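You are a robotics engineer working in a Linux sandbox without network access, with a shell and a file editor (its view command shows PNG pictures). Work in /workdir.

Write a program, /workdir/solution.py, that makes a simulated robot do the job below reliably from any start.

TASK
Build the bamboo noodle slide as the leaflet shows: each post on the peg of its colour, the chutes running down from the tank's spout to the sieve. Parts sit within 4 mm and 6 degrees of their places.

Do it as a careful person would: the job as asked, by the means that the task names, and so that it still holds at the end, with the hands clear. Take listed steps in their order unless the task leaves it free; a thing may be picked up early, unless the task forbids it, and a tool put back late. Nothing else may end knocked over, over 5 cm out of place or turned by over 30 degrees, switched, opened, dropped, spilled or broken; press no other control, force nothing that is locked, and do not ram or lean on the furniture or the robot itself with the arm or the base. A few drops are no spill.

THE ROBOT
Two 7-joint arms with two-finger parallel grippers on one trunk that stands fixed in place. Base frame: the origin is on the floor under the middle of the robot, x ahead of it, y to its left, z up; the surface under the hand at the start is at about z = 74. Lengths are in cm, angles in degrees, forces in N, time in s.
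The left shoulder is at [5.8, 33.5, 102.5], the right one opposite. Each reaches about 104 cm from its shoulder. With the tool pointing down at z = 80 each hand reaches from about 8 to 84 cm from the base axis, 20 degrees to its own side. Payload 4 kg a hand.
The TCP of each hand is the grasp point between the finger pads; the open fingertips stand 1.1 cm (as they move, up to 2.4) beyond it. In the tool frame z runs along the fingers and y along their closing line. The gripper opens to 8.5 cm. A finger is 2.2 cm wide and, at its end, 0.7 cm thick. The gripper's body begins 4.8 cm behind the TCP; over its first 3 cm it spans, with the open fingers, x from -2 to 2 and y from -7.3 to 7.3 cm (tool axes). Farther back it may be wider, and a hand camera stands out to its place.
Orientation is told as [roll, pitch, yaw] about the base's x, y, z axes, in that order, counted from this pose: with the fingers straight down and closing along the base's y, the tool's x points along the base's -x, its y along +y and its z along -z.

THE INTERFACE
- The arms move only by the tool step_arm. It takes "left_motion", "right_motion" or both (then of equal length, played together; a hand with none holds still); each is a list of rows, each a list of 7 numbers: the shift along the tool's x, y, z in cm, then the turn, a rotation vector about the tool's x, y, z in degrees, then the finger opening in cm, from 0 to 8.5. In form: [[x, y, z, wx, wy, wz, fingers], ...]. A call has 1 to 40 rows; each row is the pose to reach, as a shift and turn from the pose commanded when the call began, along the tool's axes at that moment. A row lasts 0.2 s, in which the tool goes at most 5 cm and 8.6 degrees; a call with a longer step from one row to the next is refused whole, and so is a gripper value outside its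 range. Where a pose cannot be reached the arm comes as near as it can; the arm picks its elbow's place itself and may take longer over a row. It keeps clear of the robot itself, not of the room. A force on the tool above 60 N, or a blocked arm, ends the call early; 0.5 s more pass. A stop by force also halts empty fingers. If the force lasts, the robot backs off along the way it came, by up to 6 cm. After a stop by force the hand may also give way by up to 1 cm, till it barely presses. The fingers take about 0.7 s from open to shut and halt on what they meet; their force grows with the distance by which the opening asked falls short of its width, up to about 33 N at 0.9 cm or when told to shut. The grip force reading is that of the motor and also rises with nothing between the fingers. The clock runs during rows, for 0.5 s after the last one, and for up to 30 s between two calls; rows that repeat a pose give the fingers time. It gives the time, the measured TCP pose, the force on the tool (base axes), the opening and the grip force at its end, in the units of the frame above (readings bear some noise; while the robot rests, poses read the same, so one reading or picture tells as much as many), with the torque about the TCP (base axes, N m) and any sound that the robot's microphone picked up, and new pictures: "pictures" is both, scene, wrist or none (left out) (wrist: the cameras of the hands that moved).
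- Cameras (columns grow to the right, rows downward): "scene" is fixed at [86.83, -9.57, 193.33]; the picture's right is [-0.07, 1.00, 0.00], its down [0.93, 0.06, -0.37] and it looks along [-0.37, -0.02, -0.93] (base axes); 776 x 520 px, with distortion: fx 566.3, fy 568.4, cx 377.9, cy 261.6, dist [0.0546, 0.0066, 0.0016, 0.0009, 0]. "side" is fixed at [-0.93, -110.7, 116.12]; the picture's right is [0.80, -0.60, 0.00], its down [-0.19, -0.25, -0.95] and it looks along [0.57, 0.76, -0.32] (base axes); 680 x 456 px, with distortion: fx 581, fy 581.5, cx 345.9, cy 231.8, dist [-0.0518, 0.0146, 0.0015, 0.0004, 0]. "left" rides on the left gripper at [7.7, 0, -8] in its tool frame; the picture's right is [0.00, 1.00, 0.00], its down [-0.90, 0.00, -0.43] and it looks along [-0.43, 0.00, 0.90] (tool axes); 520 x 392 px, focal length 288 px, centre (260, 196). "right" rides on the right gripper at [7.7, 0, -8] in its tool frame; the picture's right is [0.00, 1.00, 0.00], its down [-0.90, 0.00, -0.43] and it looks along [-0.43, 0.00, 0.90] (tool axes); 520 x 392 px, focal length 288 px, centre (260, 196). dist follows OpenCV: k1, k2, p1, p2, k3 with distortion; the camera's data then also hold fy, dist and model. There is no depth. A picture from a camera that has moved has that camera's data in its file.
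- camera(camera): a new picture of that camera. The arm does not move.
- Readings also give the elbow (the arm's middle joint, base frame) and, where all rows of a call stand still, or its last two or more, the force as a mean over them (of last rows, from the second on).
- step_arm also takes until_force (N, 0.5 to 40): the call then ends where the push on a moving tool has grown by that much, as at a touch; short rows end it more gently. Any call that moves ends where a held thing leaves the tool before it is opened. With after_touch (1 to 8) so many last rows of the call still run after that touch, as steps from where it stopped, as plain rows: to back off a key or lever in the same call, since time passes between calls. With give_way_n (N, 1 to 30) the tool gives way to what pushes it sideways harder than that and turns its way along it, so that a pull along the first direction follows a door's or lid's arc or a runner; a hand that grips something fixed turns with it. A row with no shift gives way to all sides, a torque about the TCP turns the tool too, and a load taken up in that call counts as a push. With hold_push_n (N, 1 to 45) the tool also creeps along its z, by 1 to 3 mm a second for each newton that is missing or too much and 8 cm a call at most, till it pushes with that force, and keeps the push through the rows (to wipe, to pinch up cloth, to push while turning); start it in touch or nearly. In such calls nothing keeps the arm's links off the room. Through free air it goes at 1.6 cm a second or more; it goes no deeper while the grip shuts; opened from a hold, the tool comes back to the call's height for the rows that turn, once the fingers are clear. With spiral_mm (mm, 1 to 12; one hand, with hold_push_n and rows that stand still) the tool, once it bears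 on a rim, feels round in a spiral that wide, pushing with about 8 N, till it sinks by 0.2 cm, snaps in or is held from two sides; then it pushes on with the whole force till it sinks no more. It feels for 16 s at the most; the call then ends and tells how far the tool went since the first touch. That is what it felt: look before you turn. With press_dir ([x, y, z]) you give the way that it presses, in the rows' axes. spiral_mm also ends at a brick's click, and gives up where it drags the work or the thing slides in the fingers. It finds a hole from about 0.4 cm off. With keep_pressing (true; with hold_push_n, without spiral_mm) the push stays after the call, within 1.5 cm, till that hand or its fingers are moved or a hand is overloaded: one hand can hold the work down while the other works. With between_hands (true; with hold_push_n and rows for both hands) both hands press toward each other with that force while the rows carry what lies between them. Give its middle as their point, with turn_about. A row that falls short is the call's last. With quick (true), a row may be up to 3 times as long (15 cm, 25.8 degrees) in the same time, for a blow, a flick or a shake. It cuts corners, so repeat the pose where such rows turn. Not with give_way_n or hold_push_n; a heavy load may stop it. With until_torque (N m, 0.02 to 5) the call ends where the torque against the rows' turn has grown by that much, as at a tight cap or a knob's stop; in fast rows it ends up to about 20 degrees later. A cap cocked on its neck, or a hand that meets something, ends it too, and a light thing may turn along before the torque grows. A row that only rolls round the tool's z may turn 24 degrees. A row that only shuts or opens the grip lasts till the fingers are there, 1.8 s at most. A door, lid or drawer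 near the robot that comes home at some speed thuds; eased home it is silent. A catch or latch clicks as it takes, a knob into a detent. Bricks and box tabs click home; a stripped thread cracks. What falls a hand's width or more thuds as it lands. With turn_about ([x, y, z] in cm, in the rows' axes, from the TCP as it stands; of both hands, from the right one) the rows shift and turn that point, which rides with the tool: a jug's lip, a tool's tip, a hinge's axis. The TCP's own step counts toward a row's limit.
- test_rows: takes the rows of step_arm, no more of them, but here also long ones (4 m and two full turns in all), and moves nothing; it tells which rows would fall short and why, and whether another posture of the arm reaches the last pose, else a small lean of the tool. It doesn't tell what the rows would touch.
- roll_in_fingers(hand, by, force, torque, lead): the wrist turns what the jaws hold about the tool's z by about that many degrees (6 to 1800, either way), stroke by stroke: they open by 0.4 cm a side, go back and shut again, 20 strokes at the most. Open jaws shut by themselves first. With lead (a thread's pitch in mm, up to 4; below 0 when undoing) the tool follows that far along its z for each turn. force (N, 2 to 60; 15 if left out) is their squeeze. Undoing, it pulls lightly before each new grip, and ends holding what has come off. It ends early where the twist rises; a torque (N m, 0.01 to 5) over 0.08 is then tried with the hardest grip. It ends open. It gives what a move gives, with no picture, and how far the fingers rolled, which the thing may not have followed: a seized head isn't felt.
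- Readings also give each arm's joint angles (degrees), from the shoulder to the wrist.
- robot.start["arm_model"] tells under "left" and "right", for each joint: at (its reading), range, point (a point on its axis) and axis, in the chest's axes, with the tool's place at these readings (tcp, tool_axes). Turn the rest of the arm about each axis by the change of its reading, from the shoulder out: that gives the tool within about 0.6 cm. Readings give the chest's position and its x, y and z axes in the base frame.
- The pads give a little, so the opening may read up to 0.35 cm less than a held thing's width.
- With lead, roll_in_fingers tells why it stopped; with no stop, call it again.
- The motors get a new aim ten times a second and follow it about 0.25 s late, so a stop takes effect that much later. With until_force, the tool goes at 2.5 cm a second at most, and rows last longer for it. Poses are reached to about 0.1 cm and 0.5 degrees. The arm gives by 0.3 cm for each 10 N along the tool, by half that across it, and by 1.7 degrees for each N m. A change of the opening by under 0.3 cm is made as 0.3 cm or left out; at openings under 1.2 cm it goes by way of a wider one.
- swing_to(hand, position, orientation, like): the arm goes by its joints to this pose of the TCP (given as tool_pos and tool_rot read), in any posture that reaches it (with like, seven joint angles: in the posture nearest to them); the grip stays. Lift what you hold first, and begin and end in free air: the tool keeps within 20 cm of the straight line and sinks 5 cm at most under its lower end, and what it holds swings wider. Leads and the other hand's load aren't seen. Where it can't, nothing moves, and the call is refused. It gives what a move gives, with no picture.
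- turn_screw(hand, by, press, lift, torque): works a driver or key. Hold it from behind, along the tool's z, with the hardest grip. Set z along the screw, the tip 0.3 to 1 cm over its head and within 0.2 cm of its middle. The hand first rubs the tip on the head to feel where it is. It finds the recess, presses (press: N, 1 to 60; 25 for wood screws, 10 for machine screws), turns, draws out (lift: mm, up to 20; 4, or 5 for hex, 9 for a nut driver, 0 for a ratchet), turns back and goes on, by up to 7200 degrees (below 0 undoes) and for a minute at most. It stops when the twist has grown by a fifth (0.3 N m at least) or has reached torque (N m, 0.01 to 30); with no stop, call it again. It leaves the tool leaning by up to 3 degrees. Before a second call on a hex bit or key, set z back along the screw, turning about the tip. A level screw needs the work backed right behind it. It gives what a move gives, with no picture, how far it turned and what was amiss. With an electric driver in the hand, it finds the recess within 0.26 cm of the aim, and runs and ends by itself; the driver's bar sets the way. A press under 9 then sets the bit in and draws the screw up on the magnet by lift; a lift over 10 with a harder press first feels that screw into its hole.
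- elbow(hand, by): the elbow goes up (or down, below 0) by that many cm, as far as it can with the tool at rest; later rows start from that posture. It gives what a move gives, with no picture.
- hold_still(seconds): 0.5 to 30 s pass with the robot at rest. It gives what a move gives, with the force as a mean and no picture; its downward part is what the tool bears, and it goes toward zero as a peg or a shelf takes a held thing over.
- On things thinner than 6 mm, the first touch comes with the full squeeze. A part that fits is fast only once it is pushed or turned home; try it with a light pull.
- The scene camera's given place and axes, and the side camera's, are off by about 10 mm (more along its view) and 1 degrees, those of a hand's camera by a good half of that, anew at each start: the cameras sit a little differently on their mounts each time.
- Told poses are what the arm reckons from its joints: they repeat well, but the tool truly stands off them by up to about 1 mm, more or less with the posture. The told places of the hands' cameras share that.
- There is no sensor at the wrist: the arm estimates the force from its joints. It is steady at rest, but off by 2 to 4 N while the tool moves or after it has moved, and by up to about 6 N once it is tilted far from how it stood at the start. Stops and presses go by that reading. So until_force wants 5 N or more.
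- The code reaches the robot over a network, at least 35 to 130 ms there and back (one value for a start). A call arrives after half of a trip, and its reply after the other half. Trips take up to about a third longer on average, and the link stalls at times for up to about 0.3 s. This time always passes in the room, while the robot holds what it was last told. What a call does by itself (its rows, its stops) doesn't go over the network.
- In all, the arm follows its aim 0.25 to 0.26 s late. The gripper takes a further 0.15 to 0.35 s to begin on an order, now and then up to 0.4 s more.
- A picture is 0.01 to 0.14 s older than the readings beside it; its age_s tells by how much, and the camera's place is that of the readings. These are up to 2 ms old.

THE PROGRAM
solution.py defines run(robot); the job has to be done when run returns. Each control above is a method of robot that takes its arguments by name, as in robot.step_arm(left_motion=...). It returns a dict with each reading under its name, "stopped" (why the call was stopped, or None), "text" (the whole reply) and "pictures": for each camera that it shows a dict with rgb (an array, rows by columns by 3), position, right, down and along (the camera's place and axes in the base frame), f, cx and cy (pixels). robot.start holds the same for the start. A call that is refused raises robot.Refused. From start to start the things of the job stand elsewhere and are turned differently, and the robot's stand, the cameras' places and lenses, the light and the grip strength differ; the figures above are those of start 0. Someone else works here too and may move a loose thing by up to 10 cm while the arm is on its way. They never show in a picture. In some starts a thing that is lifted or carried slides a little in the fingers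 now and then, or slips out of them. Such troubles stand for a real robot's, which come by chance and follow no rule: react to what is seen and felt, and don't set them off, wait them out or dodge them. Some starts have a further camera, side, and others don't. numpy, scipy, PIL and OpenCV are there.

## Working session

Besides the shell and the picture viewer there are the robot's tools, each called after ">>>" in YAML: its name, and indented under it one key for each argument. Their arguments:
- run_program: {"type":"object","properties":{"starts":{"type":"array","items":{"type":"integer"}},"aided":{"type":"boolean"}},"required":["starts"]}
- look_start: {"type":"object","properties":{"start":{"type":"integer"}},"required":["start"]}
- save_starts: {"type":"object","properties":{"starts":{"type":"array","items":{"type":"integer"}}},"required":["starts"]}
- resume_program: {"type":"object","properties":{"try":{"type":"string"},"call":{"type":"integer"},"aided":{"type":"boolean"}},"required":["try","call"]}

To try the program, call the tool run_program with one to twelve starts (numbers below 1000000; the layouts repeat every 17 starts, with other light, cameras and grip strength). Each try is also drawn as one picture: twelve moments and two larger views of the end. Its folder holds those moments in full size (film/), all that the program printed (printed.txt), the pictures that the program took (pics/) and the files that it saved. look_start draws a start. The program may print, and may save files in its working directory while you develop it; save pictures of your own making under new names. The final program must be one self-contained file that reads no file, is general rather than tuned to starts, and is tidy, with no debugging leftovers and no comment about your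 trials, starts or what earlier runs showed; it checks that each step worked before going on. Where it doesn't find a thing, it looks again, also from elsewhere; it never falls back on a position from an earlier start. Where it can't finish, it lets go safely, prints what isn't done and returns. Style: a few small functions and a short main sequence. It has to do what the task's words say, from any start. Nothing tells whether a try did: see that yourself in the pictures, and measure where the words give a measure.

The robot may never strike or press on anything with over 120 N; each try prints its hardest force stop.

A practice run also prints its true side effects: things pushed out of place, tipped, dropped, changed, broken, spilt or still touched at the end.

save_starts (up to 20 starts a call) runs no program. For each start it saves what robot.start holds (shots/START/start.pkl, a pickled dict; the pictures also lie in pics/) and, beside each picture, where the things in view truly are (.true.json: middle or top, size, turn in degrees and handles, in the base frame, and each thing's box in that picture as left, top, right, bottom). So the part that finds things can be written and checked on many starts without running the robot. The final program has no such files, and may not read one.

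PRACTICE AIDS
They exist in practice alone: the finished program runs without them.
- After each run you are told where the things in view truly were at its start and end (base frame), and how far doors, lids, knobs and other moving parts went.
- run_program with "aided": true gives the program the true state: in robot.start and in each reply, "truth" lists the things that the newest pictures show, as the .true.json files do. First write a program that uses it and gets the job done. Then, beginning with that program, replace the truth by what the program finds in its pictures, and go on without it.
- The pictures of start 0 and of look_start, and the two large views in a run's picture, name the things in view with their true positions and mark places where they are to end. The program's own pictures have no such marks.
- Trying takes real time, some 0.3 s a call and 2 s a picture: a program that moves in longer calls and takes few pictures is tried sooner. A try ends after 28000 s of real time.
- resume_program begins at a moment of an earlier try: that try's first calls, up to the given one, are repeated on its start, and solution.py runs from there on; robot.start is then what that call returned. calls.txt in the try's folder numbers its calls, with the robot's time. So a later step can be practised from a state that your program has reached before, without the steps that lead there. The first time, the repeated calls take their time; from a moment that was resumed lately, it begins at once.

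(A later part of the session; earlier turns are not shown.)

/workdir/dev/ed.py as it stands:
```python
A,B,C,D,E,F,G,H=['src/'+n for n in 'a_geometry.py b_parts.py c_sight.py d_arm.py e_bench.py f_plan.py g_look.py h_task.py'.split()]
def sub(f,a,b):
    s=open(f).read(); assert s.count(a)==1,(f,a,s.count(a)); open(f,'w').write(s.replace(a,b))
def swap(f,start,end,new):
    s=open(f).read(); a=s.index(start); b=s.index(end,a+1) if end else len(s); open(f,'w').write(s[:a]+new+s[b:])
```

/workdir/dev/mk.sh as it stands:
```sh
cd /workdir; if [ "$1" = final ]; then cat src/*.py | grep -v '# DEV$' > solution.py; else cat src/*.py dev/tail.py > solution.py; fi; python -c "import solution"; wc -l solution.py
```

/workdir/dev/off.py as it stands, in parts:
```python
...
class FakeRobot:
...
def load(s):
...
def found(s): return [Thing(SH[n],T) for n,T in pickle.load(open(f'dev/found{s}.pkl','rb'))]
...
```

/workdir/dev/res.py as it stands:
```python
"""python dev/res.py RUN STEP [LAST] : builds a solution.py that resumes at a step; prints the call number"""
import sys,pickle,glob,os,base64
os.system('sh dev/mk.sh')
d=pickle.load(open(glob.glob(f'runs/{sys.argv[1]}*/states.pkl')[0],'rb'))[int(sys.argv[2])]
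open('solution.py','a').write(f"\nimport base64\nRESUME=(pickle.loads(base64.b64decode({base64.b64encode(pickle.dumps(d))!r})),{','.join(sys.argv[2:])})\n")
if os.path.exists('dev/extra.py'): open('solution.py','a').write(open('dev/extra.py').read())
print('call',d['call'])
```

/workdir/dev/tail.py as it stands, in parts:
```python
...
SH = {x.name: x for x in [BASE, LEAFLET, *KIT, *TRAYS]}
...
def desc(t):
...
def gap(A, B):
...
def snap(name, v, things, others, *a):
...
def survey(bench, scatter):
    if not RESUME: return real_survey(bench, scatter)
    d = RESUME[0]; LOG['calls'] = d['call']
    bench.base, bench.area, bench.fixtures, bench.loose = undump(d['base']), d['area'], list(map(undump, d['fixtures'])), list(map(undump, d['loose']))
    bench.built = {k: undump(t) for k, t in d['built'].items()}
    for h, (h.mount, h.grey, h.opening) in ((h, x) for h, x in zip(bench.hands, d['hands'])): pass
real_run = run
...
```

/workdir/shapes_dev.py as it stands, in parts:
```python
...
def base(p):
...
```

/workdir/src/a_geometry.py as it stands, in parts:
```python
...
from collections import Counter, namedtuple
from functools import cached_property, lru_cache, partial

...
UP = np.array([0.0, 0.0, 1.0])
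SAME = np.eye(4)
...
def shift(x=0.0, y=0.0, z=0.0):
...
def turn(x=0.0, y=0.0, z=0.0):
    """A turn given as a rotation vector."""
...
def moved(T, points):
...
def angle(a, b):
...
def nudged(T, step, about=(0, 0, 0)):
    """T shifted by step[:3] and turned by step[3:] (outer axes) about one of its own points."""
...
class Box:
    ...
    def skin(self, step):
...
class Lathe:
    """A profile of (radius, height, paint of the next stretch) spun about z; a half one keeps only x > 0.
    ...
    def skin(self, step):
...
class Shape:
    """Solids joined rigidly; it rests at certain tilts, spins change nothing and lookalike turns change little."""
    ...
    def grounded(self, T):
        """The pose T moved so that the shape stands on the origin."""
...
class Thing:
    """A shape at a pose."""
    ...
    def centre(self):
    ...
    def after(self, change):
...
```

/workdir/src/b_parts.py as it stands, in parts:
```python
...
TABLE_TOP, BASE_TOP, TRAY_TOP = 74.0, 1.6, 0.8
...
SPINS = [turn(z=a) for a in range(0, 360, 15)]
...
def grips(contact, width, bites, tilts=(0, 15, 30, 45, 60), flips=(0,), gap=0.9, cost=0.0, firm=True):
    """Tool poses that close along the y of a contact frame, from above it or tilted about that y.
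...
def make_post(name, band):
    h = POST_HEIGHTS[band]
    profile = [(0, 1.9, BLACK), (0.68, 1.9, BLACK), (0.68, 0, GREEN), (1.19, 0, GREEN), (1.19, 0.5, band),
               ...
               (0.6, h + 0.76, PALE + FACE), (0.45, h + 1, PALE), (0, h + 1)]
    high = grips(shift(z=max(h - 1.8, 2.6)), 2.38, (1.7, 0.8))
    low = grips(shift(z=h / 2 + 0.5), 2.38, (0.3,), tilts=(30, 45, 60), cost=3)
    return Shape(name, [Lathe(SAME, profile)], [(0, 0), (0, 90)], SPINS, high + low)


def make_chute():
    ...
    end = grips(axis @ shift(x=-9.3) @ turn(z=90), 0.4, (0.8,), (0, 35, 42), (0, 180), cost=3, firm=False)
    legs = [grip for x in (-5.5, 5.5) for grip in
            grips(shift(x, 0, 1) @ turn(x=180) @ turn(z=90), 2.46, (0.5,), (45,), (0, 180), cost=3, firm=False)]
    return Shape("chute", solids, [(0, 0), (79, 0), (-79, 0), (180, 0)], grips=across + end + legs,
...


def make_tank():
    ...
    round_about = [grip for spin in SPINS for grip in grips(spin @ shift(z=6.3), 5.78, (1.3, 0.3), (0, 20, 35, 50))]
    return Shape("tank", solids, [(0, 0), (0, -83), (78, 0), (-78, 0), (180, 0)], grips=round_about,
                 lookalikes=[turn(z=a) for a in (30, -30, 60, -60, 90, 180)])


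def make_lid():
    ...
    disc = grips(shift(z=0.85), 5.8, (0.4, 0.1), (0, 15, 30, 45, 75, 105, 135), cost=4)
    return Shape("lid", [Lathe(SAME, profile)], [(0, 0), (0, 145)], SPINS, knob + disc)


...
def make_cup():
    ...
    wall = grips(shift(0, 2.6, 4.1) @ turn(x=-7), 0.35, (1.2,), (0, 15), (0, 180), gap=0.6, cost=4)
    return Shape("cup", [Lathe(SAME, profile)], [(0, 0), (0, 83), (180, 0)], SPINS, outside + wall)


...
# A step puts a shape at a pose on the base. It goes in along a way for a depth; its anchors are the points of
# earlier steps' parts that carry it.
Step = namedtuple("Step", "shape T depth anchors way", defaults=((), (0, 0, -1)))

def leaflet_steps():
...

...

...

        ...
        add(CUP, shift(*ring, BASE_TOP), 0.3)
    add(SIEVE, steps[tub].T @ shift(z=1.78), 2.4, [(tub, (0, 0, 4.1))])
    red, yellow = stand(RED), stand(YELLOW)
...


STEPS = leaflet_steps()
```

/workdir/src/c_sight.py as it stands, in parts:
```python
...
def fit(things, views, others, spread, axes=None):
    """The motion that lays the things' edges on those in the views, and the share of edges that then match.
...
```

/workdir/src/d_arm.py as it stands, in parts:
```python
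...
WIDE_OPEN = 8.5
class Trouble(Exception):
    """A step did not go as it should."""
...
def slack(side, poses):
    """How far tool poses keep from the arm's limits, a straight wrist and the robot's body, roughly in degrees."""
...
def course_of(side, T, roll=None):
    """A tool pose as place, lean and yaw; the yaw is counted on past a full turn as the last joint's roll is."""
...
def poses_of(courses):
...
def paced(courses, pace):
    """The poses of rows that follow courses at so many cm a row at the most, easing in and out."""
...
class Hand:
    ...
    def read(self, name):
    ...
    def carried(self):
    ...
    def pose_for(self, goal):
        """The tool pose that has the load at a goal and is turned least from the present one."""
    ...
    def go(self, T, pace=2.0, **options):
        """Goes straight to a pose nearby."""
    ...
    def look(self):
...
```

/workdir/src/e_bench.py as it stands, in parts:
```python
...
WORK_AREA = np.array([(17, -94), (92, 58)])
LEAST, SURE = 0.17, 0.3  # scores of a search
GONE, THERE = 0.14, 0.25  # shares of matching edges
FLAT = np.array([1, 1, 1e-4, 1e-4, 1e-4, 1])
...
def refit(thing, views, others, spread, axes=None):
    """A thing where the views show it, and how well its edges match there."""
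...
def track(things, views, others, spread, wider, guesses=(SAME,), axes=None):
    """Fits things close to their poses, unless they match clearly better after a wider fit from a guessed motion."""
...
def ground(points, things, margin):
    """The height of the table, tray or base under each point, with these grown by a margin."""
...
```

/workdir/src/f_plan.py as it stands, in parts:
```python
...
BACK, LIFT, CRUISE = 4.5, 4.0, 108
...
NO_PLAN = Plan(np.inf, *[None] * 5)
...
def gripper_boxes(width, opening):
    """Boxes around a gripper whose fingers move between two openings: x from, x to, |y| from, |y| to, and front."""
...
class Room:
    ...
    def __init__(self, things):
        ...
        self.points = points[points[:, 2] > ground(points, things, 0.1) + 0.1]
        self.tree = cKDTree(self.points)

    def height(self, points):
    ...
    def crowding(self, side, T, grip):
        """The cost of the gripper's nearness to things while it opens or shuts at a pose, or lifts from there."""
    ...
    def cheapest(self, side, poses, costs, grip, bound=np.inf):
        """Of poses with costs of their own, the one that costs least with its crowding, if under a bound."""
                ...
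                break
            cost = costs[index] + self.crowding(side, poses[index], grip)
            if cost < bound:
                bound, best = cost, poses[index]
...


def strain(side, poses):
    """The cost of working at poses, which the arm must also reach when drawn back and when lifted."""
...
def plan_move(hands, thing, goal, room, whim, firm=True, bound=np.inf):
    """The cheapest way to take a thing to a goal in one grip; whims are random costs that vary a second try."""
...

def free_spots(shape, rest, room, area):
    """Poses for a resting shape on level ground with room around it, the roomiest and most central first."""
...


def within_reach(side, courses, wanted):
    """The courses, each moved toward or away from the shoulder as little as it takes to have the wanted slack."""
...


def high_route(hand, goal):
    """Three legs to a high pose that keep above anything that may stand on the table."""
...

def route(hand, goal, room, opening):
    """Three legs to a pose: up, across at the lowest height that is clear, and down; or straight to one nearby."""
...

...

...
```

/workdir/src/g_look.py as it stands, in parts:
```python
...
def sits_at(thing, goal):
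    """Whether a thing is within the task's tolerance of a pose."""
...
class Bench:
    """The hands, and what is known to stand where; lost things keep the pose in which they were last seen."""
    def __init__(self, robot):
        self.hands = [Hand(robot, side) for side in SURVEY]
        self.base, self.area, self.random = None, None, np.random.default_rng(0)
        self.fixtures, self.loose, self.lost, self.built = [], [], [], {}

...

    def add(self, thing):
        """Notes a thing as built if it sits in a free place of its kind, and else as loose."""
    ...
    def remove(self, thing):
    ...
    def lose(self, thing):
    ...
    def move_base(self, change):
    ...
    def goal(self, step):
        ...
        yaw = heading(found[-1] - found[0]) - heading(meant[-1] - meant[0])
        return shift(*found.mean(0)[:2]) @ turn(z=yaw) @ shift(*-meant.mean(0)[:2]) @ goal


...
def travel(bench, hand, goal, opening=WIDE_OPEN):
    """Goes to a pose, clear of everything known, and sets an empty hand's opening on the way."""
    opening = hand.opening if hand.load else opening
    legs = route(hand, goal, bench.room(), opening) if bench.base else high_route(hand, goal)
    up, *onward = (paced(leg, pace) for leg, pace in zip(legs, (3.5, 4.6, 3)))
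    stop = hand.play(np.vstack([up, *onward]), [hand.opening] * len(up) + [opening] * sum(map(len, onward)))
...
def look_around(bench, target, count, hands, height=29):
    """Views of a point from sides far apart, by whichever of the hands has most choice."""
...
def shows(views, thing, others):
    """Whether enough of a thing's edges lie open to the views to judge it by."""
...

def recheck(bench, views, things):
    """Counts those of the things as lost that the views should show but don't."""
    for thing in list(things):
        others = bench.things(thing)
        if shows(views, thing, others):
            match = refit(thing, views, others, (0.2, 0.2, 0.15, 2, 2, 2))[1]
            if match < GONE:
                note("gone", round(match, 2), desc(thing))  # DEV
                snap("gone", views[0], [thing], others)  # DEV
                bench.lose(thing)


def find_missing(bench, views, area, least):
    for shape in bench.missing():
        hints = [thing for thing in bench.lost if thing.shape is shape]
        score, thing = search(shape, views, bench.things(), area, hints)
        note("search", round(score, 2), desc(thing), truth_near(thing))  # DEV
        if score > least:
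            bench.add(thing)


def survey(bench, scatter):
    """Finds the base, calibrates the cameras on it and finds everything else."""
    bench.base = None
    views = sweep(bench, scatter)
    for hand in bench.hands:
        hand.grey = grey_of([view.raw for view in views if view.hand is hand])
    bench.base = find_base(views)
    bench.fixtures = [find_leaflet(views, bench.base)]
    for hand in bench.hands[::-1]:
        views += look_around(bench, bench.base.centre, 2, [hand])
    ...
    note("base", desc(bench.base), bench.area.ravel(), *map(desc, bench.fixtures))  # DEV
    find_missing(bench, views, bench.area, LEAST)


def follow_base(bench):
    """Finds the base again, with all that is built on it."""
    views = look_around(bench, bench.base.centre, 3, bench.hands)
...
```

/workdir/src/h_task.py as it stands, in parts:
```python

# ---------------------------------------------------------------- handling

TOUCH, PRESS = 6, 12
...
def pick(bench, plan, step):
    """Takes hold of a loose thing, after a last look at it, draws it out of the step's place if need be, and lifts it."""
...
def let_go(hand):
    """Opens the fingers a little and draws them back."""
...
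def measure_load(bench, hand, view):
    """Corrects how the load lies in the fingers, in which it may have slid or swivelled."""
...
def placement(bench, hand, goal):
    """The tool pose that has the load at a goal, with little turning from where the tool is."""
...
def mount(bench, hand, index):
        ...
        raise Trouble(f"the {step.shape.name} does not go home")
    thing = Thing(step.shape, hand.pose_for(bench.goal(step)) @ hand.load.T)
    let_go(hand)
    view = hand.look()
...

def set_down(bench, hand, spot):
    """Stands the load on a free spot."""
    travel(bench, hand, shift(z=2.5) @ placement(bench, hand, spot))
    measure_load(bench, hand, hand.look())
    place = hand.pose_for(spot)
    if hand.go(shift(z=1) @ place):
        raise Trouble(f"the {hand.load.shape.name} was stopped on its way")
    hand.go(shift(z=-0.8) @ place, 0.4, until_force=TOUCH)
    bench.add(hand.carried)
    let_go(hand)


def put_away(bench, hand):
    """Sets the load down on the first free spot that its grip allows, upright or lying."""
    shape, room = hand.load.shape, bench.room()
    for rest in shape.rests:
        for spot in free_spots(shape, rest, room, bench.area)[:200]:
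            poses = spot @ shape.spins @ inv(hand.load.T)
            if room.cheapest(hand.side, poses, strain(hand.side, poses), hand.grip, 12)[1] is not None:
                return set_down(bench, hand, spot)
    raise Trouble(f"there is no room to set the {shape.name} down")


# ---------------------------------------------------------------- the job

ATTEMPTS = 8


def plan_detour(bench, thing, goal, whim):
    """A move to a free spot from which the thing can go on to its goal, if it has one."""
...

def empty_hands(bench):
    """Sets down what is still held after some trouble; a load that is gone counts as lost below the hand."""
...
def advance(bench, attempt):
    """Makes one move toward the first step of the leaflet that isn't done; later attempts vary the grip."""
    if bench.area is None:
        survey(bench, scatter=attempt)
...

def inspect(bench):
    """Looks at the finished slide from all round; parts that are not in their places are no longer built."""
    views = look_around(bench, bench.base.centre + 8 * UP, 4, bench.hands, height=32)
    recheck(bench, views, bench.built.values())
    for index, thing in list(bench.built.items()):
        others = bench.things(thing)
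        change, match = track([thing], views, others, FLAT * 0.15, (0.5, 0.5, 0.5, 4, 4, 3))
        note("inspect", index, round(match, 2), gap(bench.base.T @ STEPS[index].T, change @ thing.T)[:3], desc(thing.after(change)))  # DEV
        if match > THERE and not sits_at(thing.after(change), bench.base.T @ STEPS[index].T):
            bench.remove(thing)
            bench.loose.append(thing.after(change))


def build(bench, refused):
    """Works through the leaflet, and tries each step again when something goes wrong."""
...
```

View /workdir/runs/015_start2/film.png

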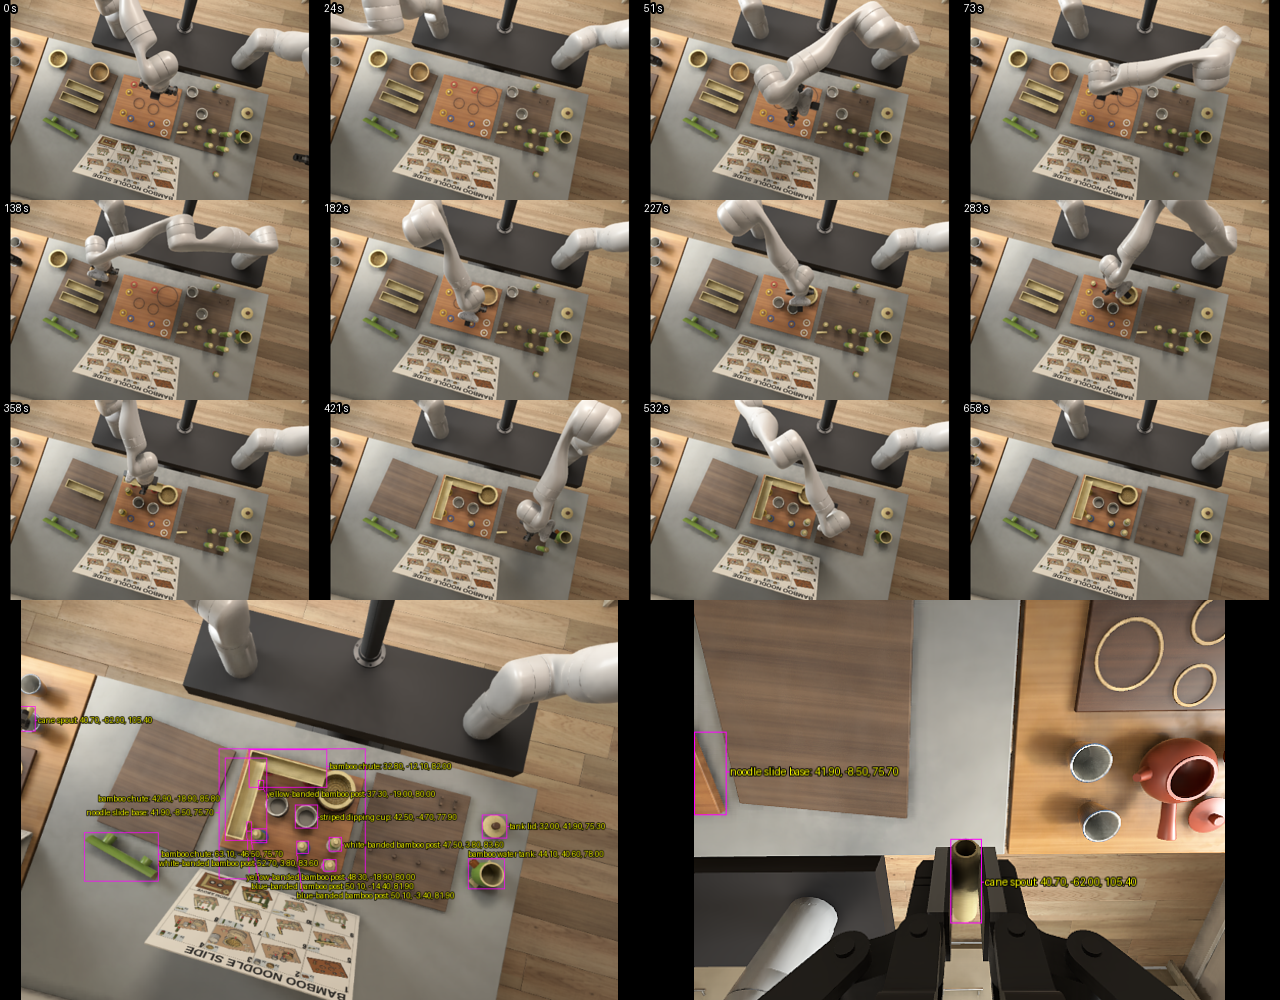

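```bash
cd /workdir; for s in 1 2 5; do echo == $s; awk '/STEP 0/,/STEP 1$/' runs/015_start$s/log.txt | grep -v travel | cut -c1-200;  awk '/STEP 3/,/STEP 4$/' runs/015_start$s/log.txt | grep -v travel| cut -c1-200; done; awk '/STEP 3/,0' runs/015_start4/log.txt | head -12 | cut -c1-200
```

```text
== 1
[37 86s] STEP 0
[37 86s] plan 0 right 0.0 tub [ 38.98 -48.13  76.85] yaw 179.9 tilt 0.0 [ 40.17 -52.61  78.95   4.54   1.21 194.94] [ 47.51 -15.62  79.75  -0.07   4.7  270.8 ] False
[39 122s] measure #1 0.58 [-0.03  0.04  0.    0.    0.    0.  ] tub [ 38.95 -48.1   76.85] yaw 179.9 tilt 0.0 
[41 126s] grasp None 0.56 0.93 42.0 [-0.07 -0.02 -0.08  0.27 -0.24 -0.16]
[44 131s] load #2 0.55 [ 0.02  0.02 -0.09  0.19  0.23  0.04] 0.56 tub [ 42.97 -15.72  80.43] yaw -179.2 tilt 0.7 
[44 131s] site #3 0.54 [ 0.    0.02  0.   -0.   -0.    0.03] base [ 50.59 -24.79  75.71] yaw -89.2 tilt 0.0 true [50.6, -24.8, 75.7] -89.0 0
[46 135s] touch True 0.07 [ 0.8 -1.9  1.1] [-0.   -0.02  0.07 -0.09 -0.06 -0.05]
[49 138s] placed #4 0.53 [-0.12  0.36  0.    0.    0.   -0.01] tub [ 42.76 -15.3   77.65] yaw -179.2 tilt 0.0 
[49 138s] STEP 1
[73 182s] STEP 3
[73 182s] plan 3 right 4.6 sieve [ 34.98 -60.83  76.37] yaw 180.0 tilt 0.0 [ 34.98 -65.11  79.88   0.    -0.   179.99] [ 45.88 -18.23  82.46  -0.    -0.   225.72] False
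[75 188s] measure #13 0.75 [-0.02  0.01  0.    0.    0.   -0.  ] sieve [ 34.96 -60.83  76.37] yaw 180.0 tilt 0.0 
[77 191s] grasp None 1.08 1.05 43.1 [ 0.    0.02 -0.01  0.1   0.1   0.39]
[80 197s] load #14 0.67 [-0.02  0.08 -0.05  0.55 -0.06 -0.06] 1.08 sieve [42.66 -8.8  83.87] yaw -179.1 tilt 0.8 
[80 197s] site #15 0.48 [-0.05 -0.09  0.    0.    0.    0.16] base [ 50.6  -24.81  75.71] yaw -89.1 tilt 0.0 true [50.6, -24.8, 75.7] -89.0 0
[80 197s] support #16 0.5 [ 0.01 -0.03  0.   -0.    0.    0.  ] tub [ 42.78 -15.36  77.65] yaw -179.1 tilt 0.0 
[82 203s] touch True 0.09 [2.  0.6 2. ] [ 0.02  0.01  0.09 -0.15  0.06  0.07]
[85 206s] placed #17 0.79 [ 0.01  0.01  0.12 -0.09 -0.   -0.03] sieve [ 42.79 -15.35  79.06] yaw -179.2 tilt 0.1 
[85 206s] STEP 4
== 2
[40 94s] STEP 0
[40 94s] plan 0 left 0.0 tub [ 31.47 -36.17  76.85] yaw 179.9 tilt 0.0 [ 31.47 -31.54  78.95  -4.7    0.01 179.91] [38.82  0.75 79.75 -0.02  4.7  90.29] False
[43 138s] measure #1 0.57 [-0.1   0.05  0.    0.   -0.    0.02] tub [ 31.37 -36.12  76.85] yaw 179.9 tilt 0.0 
[45 142s] grasp None 0.75 0.93 41.0 [-0.02 -0.06  0.02  0.   -0.1  -0.17]
[48 148s] load #2 0.47 [-0.   -0.11  0.03 -0.41 -0.17  0.  ] 0.75 tub [34.1   0.77 80.4 ] yaw 179.9 tilt 0.4 
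[48 148s] site #3 0.42 [-0.03  0.    0.   -0.   -0.    0.04] base [41.77 -8.46 75.71] yaw -89.7 tilt 0.0 true [41.9, -8.5, 75.7] -90.0 0
[50 152s] touch True -0.03 [1.1 0.9 1.1] [-0.08  0.01 -0.03 -0.31  0.16  0.09]
[53 155s] placed #4 0.53 [-0.09  0.    0.   -0.    0.   -0.  ] tub [34.06  0.73 77.65] yaw -179.7 tilt 0.0 
[53 155s] STEP 1
[78 205s] STEP 3
[78 205s] plan 3 right 4.6 sieve [ 30.02 -59.32  75.57] yaw -180.0 tilt 0.0 [ 31.13 -63.45  79.08   0.    -0.   195.03] [ 37.12   3.85  82.46  -0.    -0.   315.41] False
[80 209s] measure #13 0.77 [-0.    0.09 -0.   -0.    0.   -0.  ] sieve [ 30.02 -59.23  75.56] yaw -180.0 tilt 0.0 
[82 213s] grasp None 1.05 1.05 40.8 [-0.07 -0.03  0.02 -0.11 -0.34 -0.27]
[85 220s] load #14 0.69 [-0.06 -0.06 -0.08  0.28 -0.34 -0.17] 1.05 sieve [29.54  0.86 83.67] yaw -179.4 tilt 0.4 
[85 220s] site #15 0.41 [ 0.05  0.12  0.   -0.   -0.   -0.11] base [41.88 -8.27 75.71] yaw -89.7 tilt 0.0 true [41.9, -8.5, 75.7] -90.0 0
[85 220s] support #16 0.54 [-0.01  0.07  0.    0.   -0.    0.  ] tub [34.16  0.99 77.65] yaw -179.7 tilt 0.0 
[87 226s] touch True 0.12 [-0.6  1.2  4.2] [-0.03 -0.07  0.12 -0.1  -0.09  0.09]
[90 229s] placed #17 0.77 [ 0.01 -0.06  0.16  0.11 -0.11  0.01] sieve [34.16  0.93 79.1 ] yaw -179.7 tilt 0.2 
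[90 229s] STEP 4
== 5
[37 87s] STEP 0
[37 87s] plan 0 right 0.0 tub [ 36.58 -49.96  76.85] yaw 179.9 tilt 0.0 [ 37.77 -54.44  78.95   4.54   1.21 194.93] [ 46.19 -14.05  79.75   0.03   4.7  269.58] False
[39 122s] measure #1 0.54 [ 0.03 -0.06  0.    0.    0.    0.  ] tub [ 36.61 -50.02  76.85] yaw 179.9 tilt 0.0 
[41 126s] grasp None 0.66 0.93 28.5 [ 0.07  0.03 -0.03  0.03 -0.1   0.43]
[44 131s] load #2 0.55 [-0.05  0.15 -0.1   0.42  0.17 -0.15] 0.66 tub [ 41.36 -14.1   80.63] yaw -179.7 tilt 0.9 
[44 131s] site #3 0.47 [-0.   -0.07 -0.    0.   -0.    0.09] base [ 49.07 -23.36  75.7 ] yaw -90.3 tilt 0.0 true [49.2, -23.3, 75.7] -90.0 0
[46 135s] touch True 0.06 [ 1.1  1.3 -0.5] [-0.04  0.01  0.06 -0.11  0.1   0.09]
[49 138s] placed #4 0.51 [-0.08  0.04  0.    0.    0.   -0.  ] tub [ 41.47 -14.04  77.65] yaw 179.7 tilt 0.0 
[49 138s] STEP 1
[73 178s] STEP 3
[73 178s] plan 3 right 4.6 sieve [ 33.73 -65.59  76.36] yaw 179.8 tilt 0.0 [ 33.71 -69.87  79.88  -0.     0.   179.77] [ 45.23 -16.2   82.46   0.     0.   239.47] False
[75 182s] measure #13 0.76 [ 0.04 -0.07  0.   -0.   -0.    0.  ] sieve [ 33.77 -65.66  76.37] yaw 179.8 tilt 0.0 
[77 186s] grasp None 1.08 1.05 28.5 [-0.    0.04  0.01  0.1  -0.    0.08]
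[80 192s] load #14 0.71 [-0.11  0.19 -0.08  0.32 -0.08 -0.29] 1.08 sieve [41.15 -7.63 83.68] yaw 180.0 tilt 0.4 
[80 192s] site #15 0.45 [-0.04 -0.06  0.    0.    0.    0.21] base [ 49.1 -23.4  75.7] yaw -90.3 tilt 0.0 true [49.2, -23.3, 75.7] -90.0 0
[80 192s] support #16 0.48 [ 0.   -0.02  0.   -0.    0.   -0.  ] tub [ 41.5  -14.11  77.65] yaw 179.7 tilt 0.0 
[82 198s] touch True 0.09 [ 0.8 -0.4  1.1] [-0.02  0.02  0.09 -0.08 -0.02 -0.12]
[85 200s] placed #17 0.7 [-0.06  0.06  0.    0.    0.   -0.  ] sieve [ 41.44 -14.04  78.95] yaw 179.7 tilt 0.0 
[85 200s] STEP 4
[77 206s] STEP 3
[77 206s] plan 3 right 4.6 sieve [ 34.53 -55.77  76.24] yaw 179.9 tilt 13.4 [ 35.59 -60.61  78.72  13.34  -0.79  14.97] [ 37.52   3.3   82.46   0.    -0.   152.67] False
[78 215s] travel right [ 35.53 -61.65  83.1 ] None [ 0.01  0.03  0.07 -0.24 -0.25 -0.12] [-17.4  46.7  54.7 102.2 -45.8  69.8 -73.7]
[80 216s] measure #13 0.83 [ 0.04 -0.03  0.    0.02  0.05  0.03] sieve [ 34.57 -55.8   76.24] yaw 179.9 tilt 13.4 
[82 220s] grasp None 1.0 1.05 29.5 [-0.02 -0.06  0.03  0.11  0.1  -0.06]
[84 225s] travel right [42.83  6.43 87.22] stopped in row 9 (right hand): the held thing left the tool; the commanded pose is now the measured one [ 5.32 50.06 -0.05 -9.23 -5.64 69.  ] [-12.6  21.   1
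[84 225s] TROUBLE 3 the right hand was stopped on its way
[85 228s] travel right [ 30.62 -41.32  96.53] None [ 0.04  0.08 -0.01  0.15  0.16  0.19] [   2.7    0.9   19.6  122.1    2.3   59.7 -144.5]
[87 234s] travel right [ 39.14 -38.22  96.53] None [ 0.   -0.09  0.04 -0.02 -0.22 -0.31] [ -1.1   7.2  10.8 115.2  -4.   54.9  34.2]
[89 238s] travel right [ 28.17 -28.15  98.84] None [-0.09 -0.02 -0.07 -0.04 -0.13  0.32] [ 18.8  -7.9  -8.7 126.2  12.7  61.7  86.3]
[90 238s] search 0.05 sieve [ 49.93 -40.23  76.11] yaw 180.0 tilt 4.9 true [47.3, -41.1, 77.2] 87.0 0
[91 244s] travel right [ 49.28 -13.92 107.41] None [ 0.07 -0.09 -0.05 -0.    0.39 -0.31] [ 13.9  18.9  -1.9  79.8 -12.6  77.6  76.9]
```

```bash
cd /workdir; python dev/sv.py 015_start1 2 4
```

```text
(no output)
```

View /workdir/v/a.png

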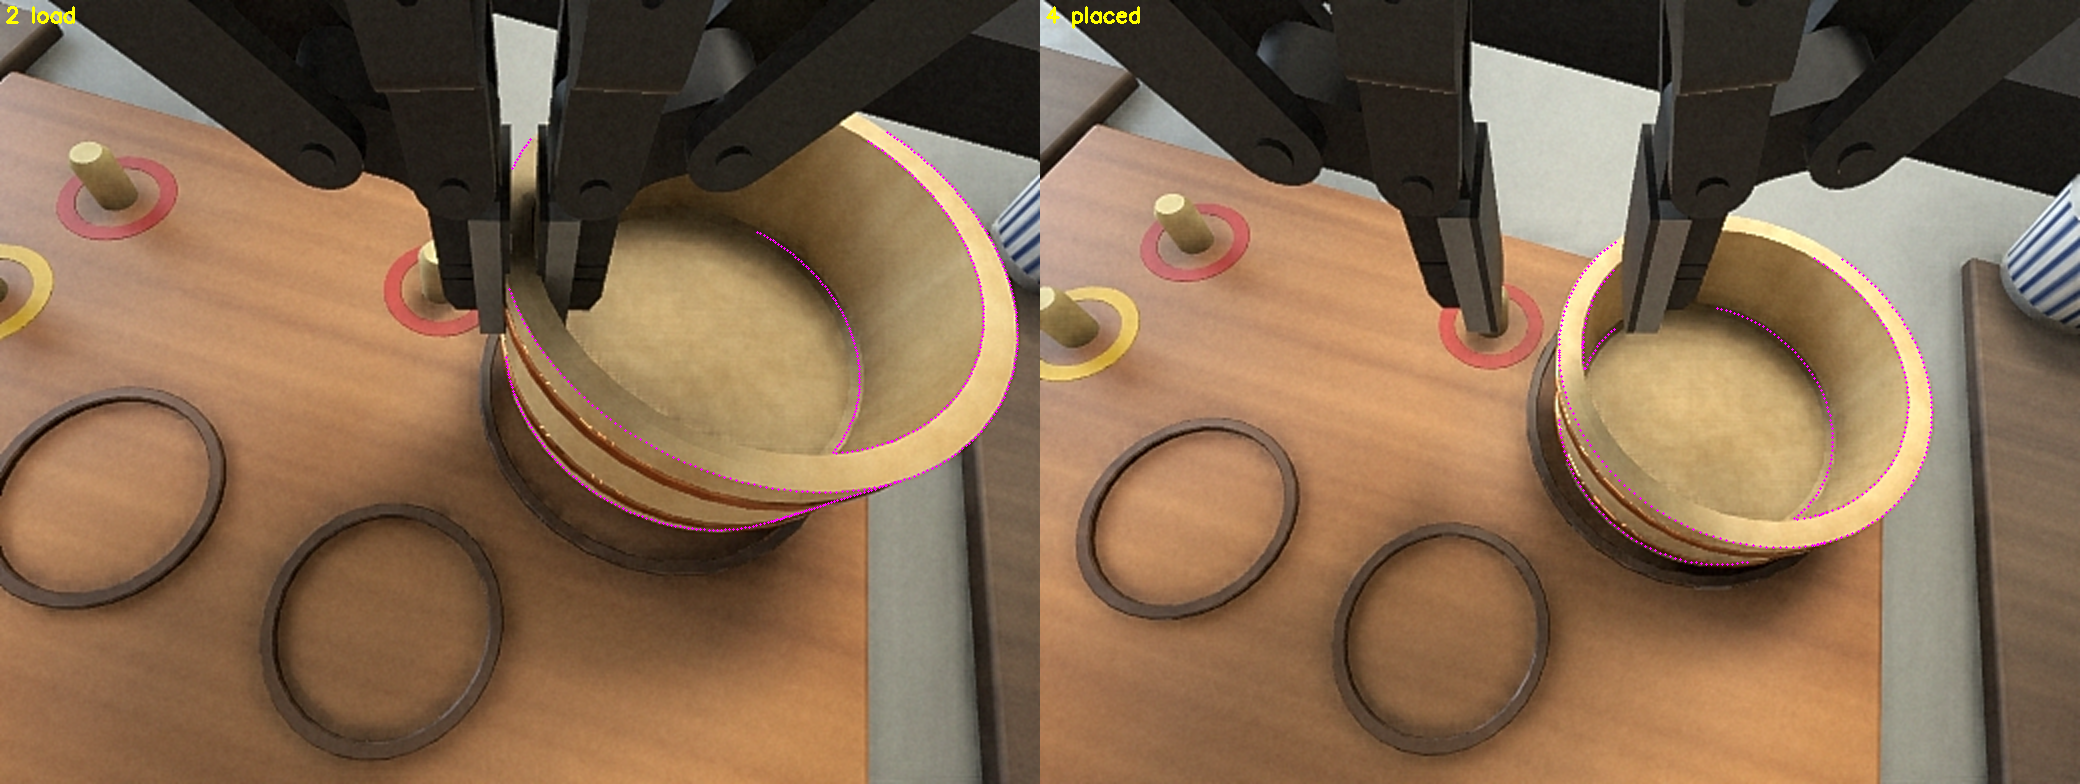

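```bash
cd /workdir; cat > /tmp/e1.py <<'EOF'
exec(open('dev/ed.py').read())
# grips for things that lie or stand on their heads
sub(B,'''    low = grips(shift(z=h / 2 + 0.5), 2.38, (0.3,), tilts=(30, 45, 60), cost=3)
    return Shape(name, [Lathe(SAME, profile)], [(0, 0), (0, 90)], SPINS, high + low)''',
'''    low = grips(shift(z=h / 2 + 0.5), 2.38, (0.3,), tilts=(30, 45, 60), cost=3)
    lying = grips(shift(z=h / 2 + 0.5) @ turn(y=90), 2.38, (0.7,), (0,), (0, 180), firm=False)
    return Shape(name, [Lathe(SAME, profile)], [(0, 0), (0, 90)], SPINS, high + low + lying)''')
sub(B,'''    legs = [grip for x in (-5.5, 5.5) for grip in
            grips(shift(x, 0, 1) @ turn(x=180) @ turn(z=90), 2.46, (0.5,), (45,), (0, 180), cost=3, firm=False)]''',
'''    legs = [grip for x, roll in itertools.product((-5.5, 5.5), (79, -79, 130, -130)) for grip in
            grips(shift(x, 0, 0.9) @ turn(x=roll) @ turn(z=90), 2.46, (0.6,), (0,), (0, 180), cost=3, firm=False)]''')
sub(B,'''    return Shape("tank", solids, [(0, 0), (0, -83), (78, 0), (-78, 0), (180, 0)], grips=round_about,''',
'''    toppled = [grip for spin in SPINS for tilt in (85, 135) for grip in
               grips(spin @ shift(z=5.3) @ turn(y=tilt), 5.78, (0.8,), (0,), (0, 180), firm=False)]
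    return Shape("tank", solids, [(0, 0), (0, -83), (78, 0), (-78, 0), (180, 0)], grips=round_about + toppled,''')
sub(B,'''[(0, 0), (0, 145)], SPINS, knob + disc)''','''[(0, 0), (0, 145), (180, 0)], SPINS, knob + disc)''')
sub(B,'''    return Shape("cup", [Lathe(SAME, profile)], [(0, 0), (0, 83), (180, 0)], SPINS, outside + wall)''',
'''    toppled = [grip for tilt in (83, 132) for grip in
               grips(shift(z=2.2) @ turn(y=tilt), 5.3, (0.6,), (0,), (0, 180), firm=False)]
    return Shape("cup", [Lathe(SAME, profile)], [(0, 0), (0, 83), (180, 0)], SPINS, outside + wall + toppled)''')
sub(B,'''# earlier steps' parts that carry it.
Step = namedtuple("Step", "shape T depth anchors way", defaults=((), (0, 0, -1)))''',
'''# earlier steps' parts that carry it, and it follows them by a share of their offset.
Step = namedtuple("Step", "shape T depth anchors way share", defaults=((), -UP, 1))''')
sub(B,'''[(tub, (0, 0, 4.1))])''','''[(tub, (0, 0, 4.1))], -UP, 0.5)''')
sub(G,'''        return shift(*found.mean(0)[:2]) @ turn(z=yaw) @ shift(*-meant.mean(0)[:2]) @ goal
''','''        offset = step.share * (found - meant).mean(0)[:2]
        return nudged(goal, np.r_[offset, 0, 0, 0, yaw], moved(inv(goal), meant.mean(0)))
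''')
# parts under others
sub(G,'''    def add(self, thing):''','''    def carries(self, thing):
        return any(self.built.get(k) is thing for index in self.built for k, _ in STEPS[index].anchors)

    def add(self, thing):''')
swap(G,'def recheck(','def find_missing','''def recheck(bench, views, things):
    """Counts those of the things as lost that the views should show but don't, from the top down."""
    for thing in sorted(things, key=lambda thing: -thing.centre[2]):
        others = bench.things(thing)
        if not bench.carries(thing) and shows(views, thing, others):
            match = refit(thing, views, others, (0.2, 0.2, 0.15, 2, 2, 2))[1]
            if match < GONE:
                note("gone", round(match, 2), desc(thing))  # DEV
                snap("gone", views[0], [thing], others)  # DEV
                bench.lose(thing)


def confirm(bench, index, views):
    """Measures a built part; it is built no longer if it sits wrong, also when looked at from other sides."""
    thing, others = bench.built[index], bench.things(bench.built[index])
    for again in (False, True):
        if again:
            views = views + look_around(bench, thing.centre, 3, [views[0].hand], height=26)
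        change, match = track([thing], views, others, FLAT * (0.12, 0.12, 1, 1, 1, 1), (0.5, 0.5, 0.5, 4, 4, 3))
        seen = thing.after(change)
        snap("placed", views[-1], [seen], others, index, round(match, 2), gap(thing.T, seen.T), gap(bench.goal(STEPS[index]), seen.T)[:3])  # DEV
        if match > THERE and sits_at(seen, bench.goal(STEPS[index])):
            thing.T = seen.T
            return
    bench.remove(thing)
    (bench.loose if match > THERE else bench.lost).append(seen)
    raise Trouble(f"the {thing.shape.name} does not sit in its place")


''')
swap(H,'    thing = Thing(step.shape, hand.pose_for(bench.goal(step)) @ hand.load.T)\n','def set_down','''    bench.built[index] = Thing(step.shape, hand.pose_for(bench.goal(step)) @ hand.load.T)
    let_go(hand)
    confirm(bench, index, [hand.look()])


''')
swap(H,'def set_down','# ------','''def set_down(bench, hand, spot):
    """Lowers the load on a free spot till it, or a fingertip, touches."""
    travel(bench, hand, shift(z=1.5) @ placement(bench, hand, shift(z=1) @ spot))
    with suppress(Trouble):
        measure_load(bench, hand, hand.look())
    place = hand.pose_for(spot)
    if not hand.holds or hand.go(shift(z=1.2) @ place):
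        raise Trouble(f"the {hand.load.shape.name} could not be set down")
    hand.go(shift(z=-0.8) @ place, 0.4, until_force=TOUCH)
    note("down", gap(place, hand.pose))  # DEV
    thing = hand.carried
    let_go(hand)
    bench.add(refit(thing, [hand.look()], bench.things(), (0.4, 0.4, 0.3, 4, 4, 3))[0])


def put_away(bench, hand):
    """Sets the load down on the first free spot that its grip allows: upright, lying, or else as it hangs."""
    shape, room = hand.load.shape, bench.room()
    for rest in (*shape.rests, shape.grounded(hand.carried.T)):
        for spot in free_spots(shape, rest, room, bench.area)[:200]:
            poses = shift(z=1) @ spot @ shape.spins @ inv(hand.load.T)
            if room.cheapest(hand.side, poses, strain(hand.side, poses), hand.grip, 12)[1] is not None:
                return set_down(bench, hand, spot)
    raise Trouble(f"there is no room to set the {shape.name} down")


''')
sub(A,'from functools import','from contextlib import suppress\nfrom functools import')
swap(H,'def plan_detour','def empty_hands','''def plan_detour(bench, thing, rest, goal, room, whim):
    """A move to a free spot from which the thing can be stood upright, or go on to its goal if it has one."""
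    upright, best, best_spot = rest is thing.shape.rests[0], NO_PLAN, None
    for spot in free_spots(thing.shape, rest, bench.room(), bench.area)[:150:5]:
        plan = plan_move(bench.hands, thing, spot, room, whim, False, best.cost)
        onward = goal if upright else spot @ inv(rest) @ thing.shape.rests[0]
        if plan.hand and onward is not None:
            spare = best.cost - plan.cost
            then = plan_move(bench.hands, Thing(thing.shape, spot), onward, room, whim, upright, spare)
            plan = plan._replace(cost=plan.cost + then.cost)
        if plan.cost < best.cost:
            best, best_spot = plan._replace(cost=plan.cost - 1), spot
    return best, best_spot


def plan_best(bench, things, goal, whim, ignored=()):
    """The best move of one of the things: straight to the goal if there is one, else by way of a spot."""
    rooms = {thing: bench.room(thing, *ignored) for thing in things}
    for rest in ([] if goal is None else [None]) + things[0].shape.rests:
        options = [(plan_move(bench.hands, thing, goal, room, whim), None) if rest is None
                   else plan_detour(bench, thing, rest, goal, room, whim) for thing, room in rooms.items()]
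        plan, spot = min(options, key=lambda option: option[0].cost)
        if plan.hand:
            break
    return plan, spot


def next_move(bench, step, whim):
    """What to move next for a step, a part or what is in its way, and the spot for it if not its place."""
    goal, things = bench.goal(step), [thing for thing in bench.loose if thing.shape is step.shape]
    if not things:
        raise Trouble(f"no {step.shape.name} is to be seen")
    plan, spot = plan_best(bench, things, goal, whim)
    if plan.hand:
        return plan, spot
    wanted = cKDTree(np.vstack([thing.skin for thing in (*things, Thing(step.shape, goal))]))
    gaps = {thing: wanted.query(thing.skin)[0].min() for thing in bench.loose if thing not in things}
    near = sorted((thing for thing in gaps if gaps[thing] < 8), key=gaps.get)
    if near and plan_best(bench, things, goal, whim, near)[0].hand:
        for thing in near:
            plan, spot = plan_best(bench, [thing], None, whim)
            if plan.hand:
                return plan, spot
    for thing in things:
        bench.lose(thing)
    raise Trouble(f"the {step.shape.name} cannot be reached")


''')
swap(H,'def inspect','def build','''def inspect(bench):
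    """Looks at the finished slide from all round; a part that sits right vouches for those that carry it."""
    views = look_around(bench, bench.base.centre + 8 * UP, 4, bench.hands, height=32)
    site = [bench.base, *bench.built.values()]
    bench.move_base(fit(site, views, bench.things(*site), FLAT * 0.3)[0])
    for index, thing in list(bench.built.items()):
        if not bench.carries(thing):
            confirm(bench, index, views)


''')
# memory of crowding
sub(F,'''        self.tree = cKDTree(self.points)
''','''        self.tree, self.costs = cKDTree(self.points), {}
''')
sub(F,'''            cost = costs[index] + self.crowding(side, poses[index], grip)
''','''            key = side, poses[index].tobytes(), grip.opening
            if key not in self.costs:
                self.costs[key] = self.crowding(side, poses[index], grip)
            cost = costs[index] + self.costs[key]
''')
swap(F,'def route(',None,'''def humped(path, clear):
    """A path with heights as low as are clear; it climbs ahead of what is in its way and has no dips."""
    def rising(courses):
        height = min(path[[0, -1], 2])
        for course in courses:
            while height < CRUISE + 20 and not clear(np.r_[course[:2], height, course[3:]][None]):
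                height += 1.5
            yield height

    heights, stations = np.minimum([*rising(path)], [*rising(path[::-1])][::-1]), np.arange(len(path))
    heights[[0, -1]] = np.maximum(heights, path[:, 2])[[0, -1]]
    return np.c_[path[:, :2], (heights - 1.5 * np.abs(stations[:, None] - stations)).max(1), path[:, 3:]]


def carrying_path(hand, path, clear, edge):
    """The path, bowed and humped, along which a load is low and far from the table's near edge."""
    def hazard(path):
        x, _, z = moved(hand.load.T, hand.load.shape.centre) @ poses_of(path)[:, :3, :3].T + path[:, :3].T
        return np.mean(z + 0.6 * np.maximum(0, edge + 20 - x))

    arc = np.sin(np.linspace(0, np.pi, len(path)))[:, None] * np.eye(6)[0] * norm(path[-1, :2] - path[0, :2])
    return min((humped(path + bow * arc, clear) for bow in (0, 0.12, -0.12, 0.24)), key=hazard)


def route(hand, goal, room, opening, edge):
    """Three legs to a pose: up, across as low as is clear, and down; or straight to one nearby."""
    def clear(leg, boxes, least):
        leg = within_reach(hand.side, leg, wanted)
        return leg is not None and all((np.array(room.gaps(hand.side, T, boxes, hand.load)) >= least).all()
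                                       for T in poses_of(leg))

    def line(a, b):
        return np.linspace(a, b, int(max(norm((b - a)[:3]) / 1.5, norm((b - a)[3:]) / 6)) + 2)

    start, end = hand.course, course_of(hand.side, goal)
    wanted = min(8, slack(hand.side, poses_of([start, end])).min() - 0.01)
    width = round(min(hand.read("gripper_width"), WIDE_OPEN), 1)
    openings = (width, width, width) if hand.load else (width, max(width, opening), opening)
    boxes = [gripper_boxes(min(width, each), each) for each in openings]
    first, last = (0.6 * np.minimum(room.gaps(hand.side, poses_of(course), box, hand.load), 1) - 0.01
                   for course, box in ((start, boxes[0]), (end, boxes[2])))
    path = line(start, end)
    if len(path) < 9 and clear(path, boxes[1], np.minimum(first, last) / 0.65):
        return [start] * 2, within_reach(hand.side, path, wanted), [end] * 2
    if hand.load:
        path = carrying_path(hand, path, partial(clear, boxes=boxes[1], least=2), edge)
    for floor in (path[:, 2].min() if hand.load else path[:, 2].max()) + np.arange(0, 40, 1.5):
        path[:, 2] = np.maximum(path[:, 2], floor)
        legs = line(start, path[0]), path, line(path[-1], end)
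        if all(map(clear, legs, boxes, (first, 2, last))):
            return [within_reach(hand.side, leg, wanted) for leg in legs]
    raise Trouble("there is no clear way")
''')
sub(G,'''    legs = route(hand, goal, bench.room(), opening) if bench.base else high_route(hand, goal)
    up, *onward = (paced(leg, pace) for leg, pace in zip(legs, (3.5, 4.6, 3)))''',
'''    legs = route(hand, goal, bench.room(), opening, bench.area[0, 0]) if bench.base else high_route(hand, goal)
    up, *onward = (paced(leg, pace) for leg, pace in zip(legs, (2.5, 3, 2.5) if hand.load else (3.5, 4.6, 3)))''')
sub(G,'''        self.base, self.area, self.random = None, None, np.random.default_rng(0)''','''        self.base, self.area, self.surveyed, self.random = None, WORK_AREA, False, np.random.default_rng(0)''')
sub(G,'''    find_missing(bench, views, bench.area, LEAST)


def follow_base''','''    find_missing(bench, views, bench.area, LEAST)
    bench.surveyed = True


def follow_base''')
sub(H,'if bench.area is None:','if not bench.surveyed:')
sub('dev/tail.py',"    bench.built = {k: undump(t) for k, t in d['built'].items()}\n","    bench.built = {k: undump(t) for k, t in d['built'].items()}; bench.surveyed = True\n")
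EOF
python /tmp/e1.py && sh dev/mk.sh
cat > dev/t14.py <<'EOF'
"""offline: plan sequence for odd things"""
exec(open('dev/off.py').read())
def note(*a): pass
def undump(d): return Thing(SH[d[0]], d[1])
def bench_of(run,step):
    d=pickle.load(open(glob.glob(f'runs/{run}*/states.pkl')[0],'rb'))[step]
    b=Bench(FakeRobot({}));b.base,b.area,b.fixtures,b.loose=undump(d['base']),d['area'],list(map(undump,d['fixtures'])),list(map(undump,d['loose']))
    b.built={k:undump(t) for k,t in d['built'].items()}
    return b
def chain(b,idx,verbose=True):
    out=[]
    for n in range(5):
        t0=time.time()
        try: plan,spot=next_move(b,STEPS[idx],np.zeros)
        except Trouble as e: out.append(f'FAIL {time.time()-t0:.0f}s');break
        if verbose: print(f'{time.time()-t0:.0f}s',plan.hand.side,round(plan.cost,1),desc(plan.thing),course_of(plan.hand.side,plan.pick),course_of(plan.hand.side,plan.place),plan.grip.width)
        out.append(f'{plan.thing.shape.name[:3]}{plan.hand.side[0]}{plan.cost:.0f}/{angle(plan.pick[:3,2],-UP):.0f}>{angle(plan.place[:3,2],-UP):.0f}({time.time()-t0:.0f}s)')
        if spot is None: break
        b.remove(plan.thing);b.loose.append(Thing(plan.thing.shape,plan.place@inv(plan.pick)@plan.thing.T))
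    return out
if __name__=='__main__':
    print(chain(bench_of('015_start2',14),14))
EOF
export OMP_NUM_THREADS=1 OPENBLAS_NUM_THREADS=1; python dev/t14.py
```

```text
1821 solution.py
8s right 9.2 chute        [ 63.2 -46.5  75.9] yaw 72 tilt 79 [ 63.37 -40.69  77.39   0.    -0.   162.39] [ 54.07 -33.46  78.19   0.    -0.    90.  ] 2.46
4s right 4.9 chute        [ 48.5 -35.   76.7] yaw 0 tilt 79 [ 39.38 -38.39  78.46  36.9    3.19  93.67] [ 65.4   21.88  80.13  -3.26 -42.03 181.54] 0.4
0s left 0.0 chute        [66.5 31.  76.5] yaw 90 tilt 0 [ 66.5   29.47  78.85  -0.    -0.   270.  ] [49.97 -7.35 92.05 -0.   -0.   89.87] 4.16
['chur9/0>0(8s)', 'chur5/37>42(4s)', 'chul0/0>0(0s)']
```

```bash
cd /workdir; cat > /tmp/e2.py <<'EOF'
exec(open('dev/ed.py').read())
sub(H,'''    for spot in free_spots(thing.shape, rest, bench.room(), bench.area)[:150:5]:
        plan = plan_move(bench.hands, thing, spot, room, whim, False, best.cost)
''','''    for spot in free_spots(thing.shape, rest, bench.room(), bench.area, thing.centre)[:200:5]:
        plan = plan_move(bench.hands, thing, spot, room, whim, False, best.cost)
        plan = plan._replace(cost=plan.cost + norm(spot[:3, 3] - thing.centre) / 12)
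''')
sub(H,'free_spots(shape, rest, room, bench.area)[:200]','free_spots(shape, rest, room, bench.area, hand.carried.centre)[:300]')
swap(F,'def free_spots','def within_reach','''def free_spots(shape, rest, room, area, near):
    """Poses for a resting shape on level ground; first those with most room, most central and near a point."""
    (edge, right), (_, left) = area
    flat, spots = cKDTree(room.points[:, :2]), []
    yaws = (0,) if shape.is_round and abs(rest[2, 2]) > 0.99 else range(0, 360, 45)
    for x, y, yaw in itertools.product(np.arange(edge + 5, 75, 2.0), np.arange(right + 8, left - 8, 2.0), yaws):
        spot = shift(x, y) @ turn(z=yaw) @ rest
        foot = moved(spot, shape.skin[::9])
        space = min(flat.query(foot[:, :2], distance_upper_bound=7)[0].min(), 6, foot[:, 0].min() - edge)
        if space > 2:
            heights = ground(np.vstack([foot + (a, b, 0) for a in (-1, 1) for b in (-1, 1)]), room.things, 0)
            if np.ptp(heights) == 0 and heights[0] < TABLE_TOP + BASE_TOP - 0.1:
                cost = np.hypot(x - 48, y + 3) / 12 + np.hypot(x - near[0], y - near[1]) / 12 - space
                spots.append((cost, shift(z=heights[0]) @ spot))
    return [spot for _, spot in sorted(spots, key=lambda pair: pair[0])]


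''')
EOF
python /tmp/e2.py; export OMP_NUM_THREADS=1 OPENBLAS_NUM_THREADS=1; python dev/t14.py; python dev/res.py 015_start2 14
```

```text
9s right 10.1 chute        [ 63.2 -46.5  75.9] yaw 72 tilt 79 [ 60.04 -51.18  77.39   0.    -0.   162.39] [ 51.93 -44.54  78.19  -0.     0.   270.  ] 2.46
4s right 7.1 chute        [ 46.5 -43.   76.7] yaw 180 tilt 79 [ 55.62 -39.61  78.46 -36.9   -3.19  93.67] [ 49.62 -34.1   80.93  42.03  -3.26  91.54] 0.4
0s right 0.4 chute        [ 40.5 -33.   77.3] yaw 180 tilt 0 [ 39.02 -33.    79.62   0.    15.   180.  ] [ 49.97 -10.35  92.02 -15.     0.03 269.87] 4.16
['chur10/0>0(9s)', 'chur7/37>42(4s)', 'chur0/15>15(0s)']
1824 solution.py
call 214
```

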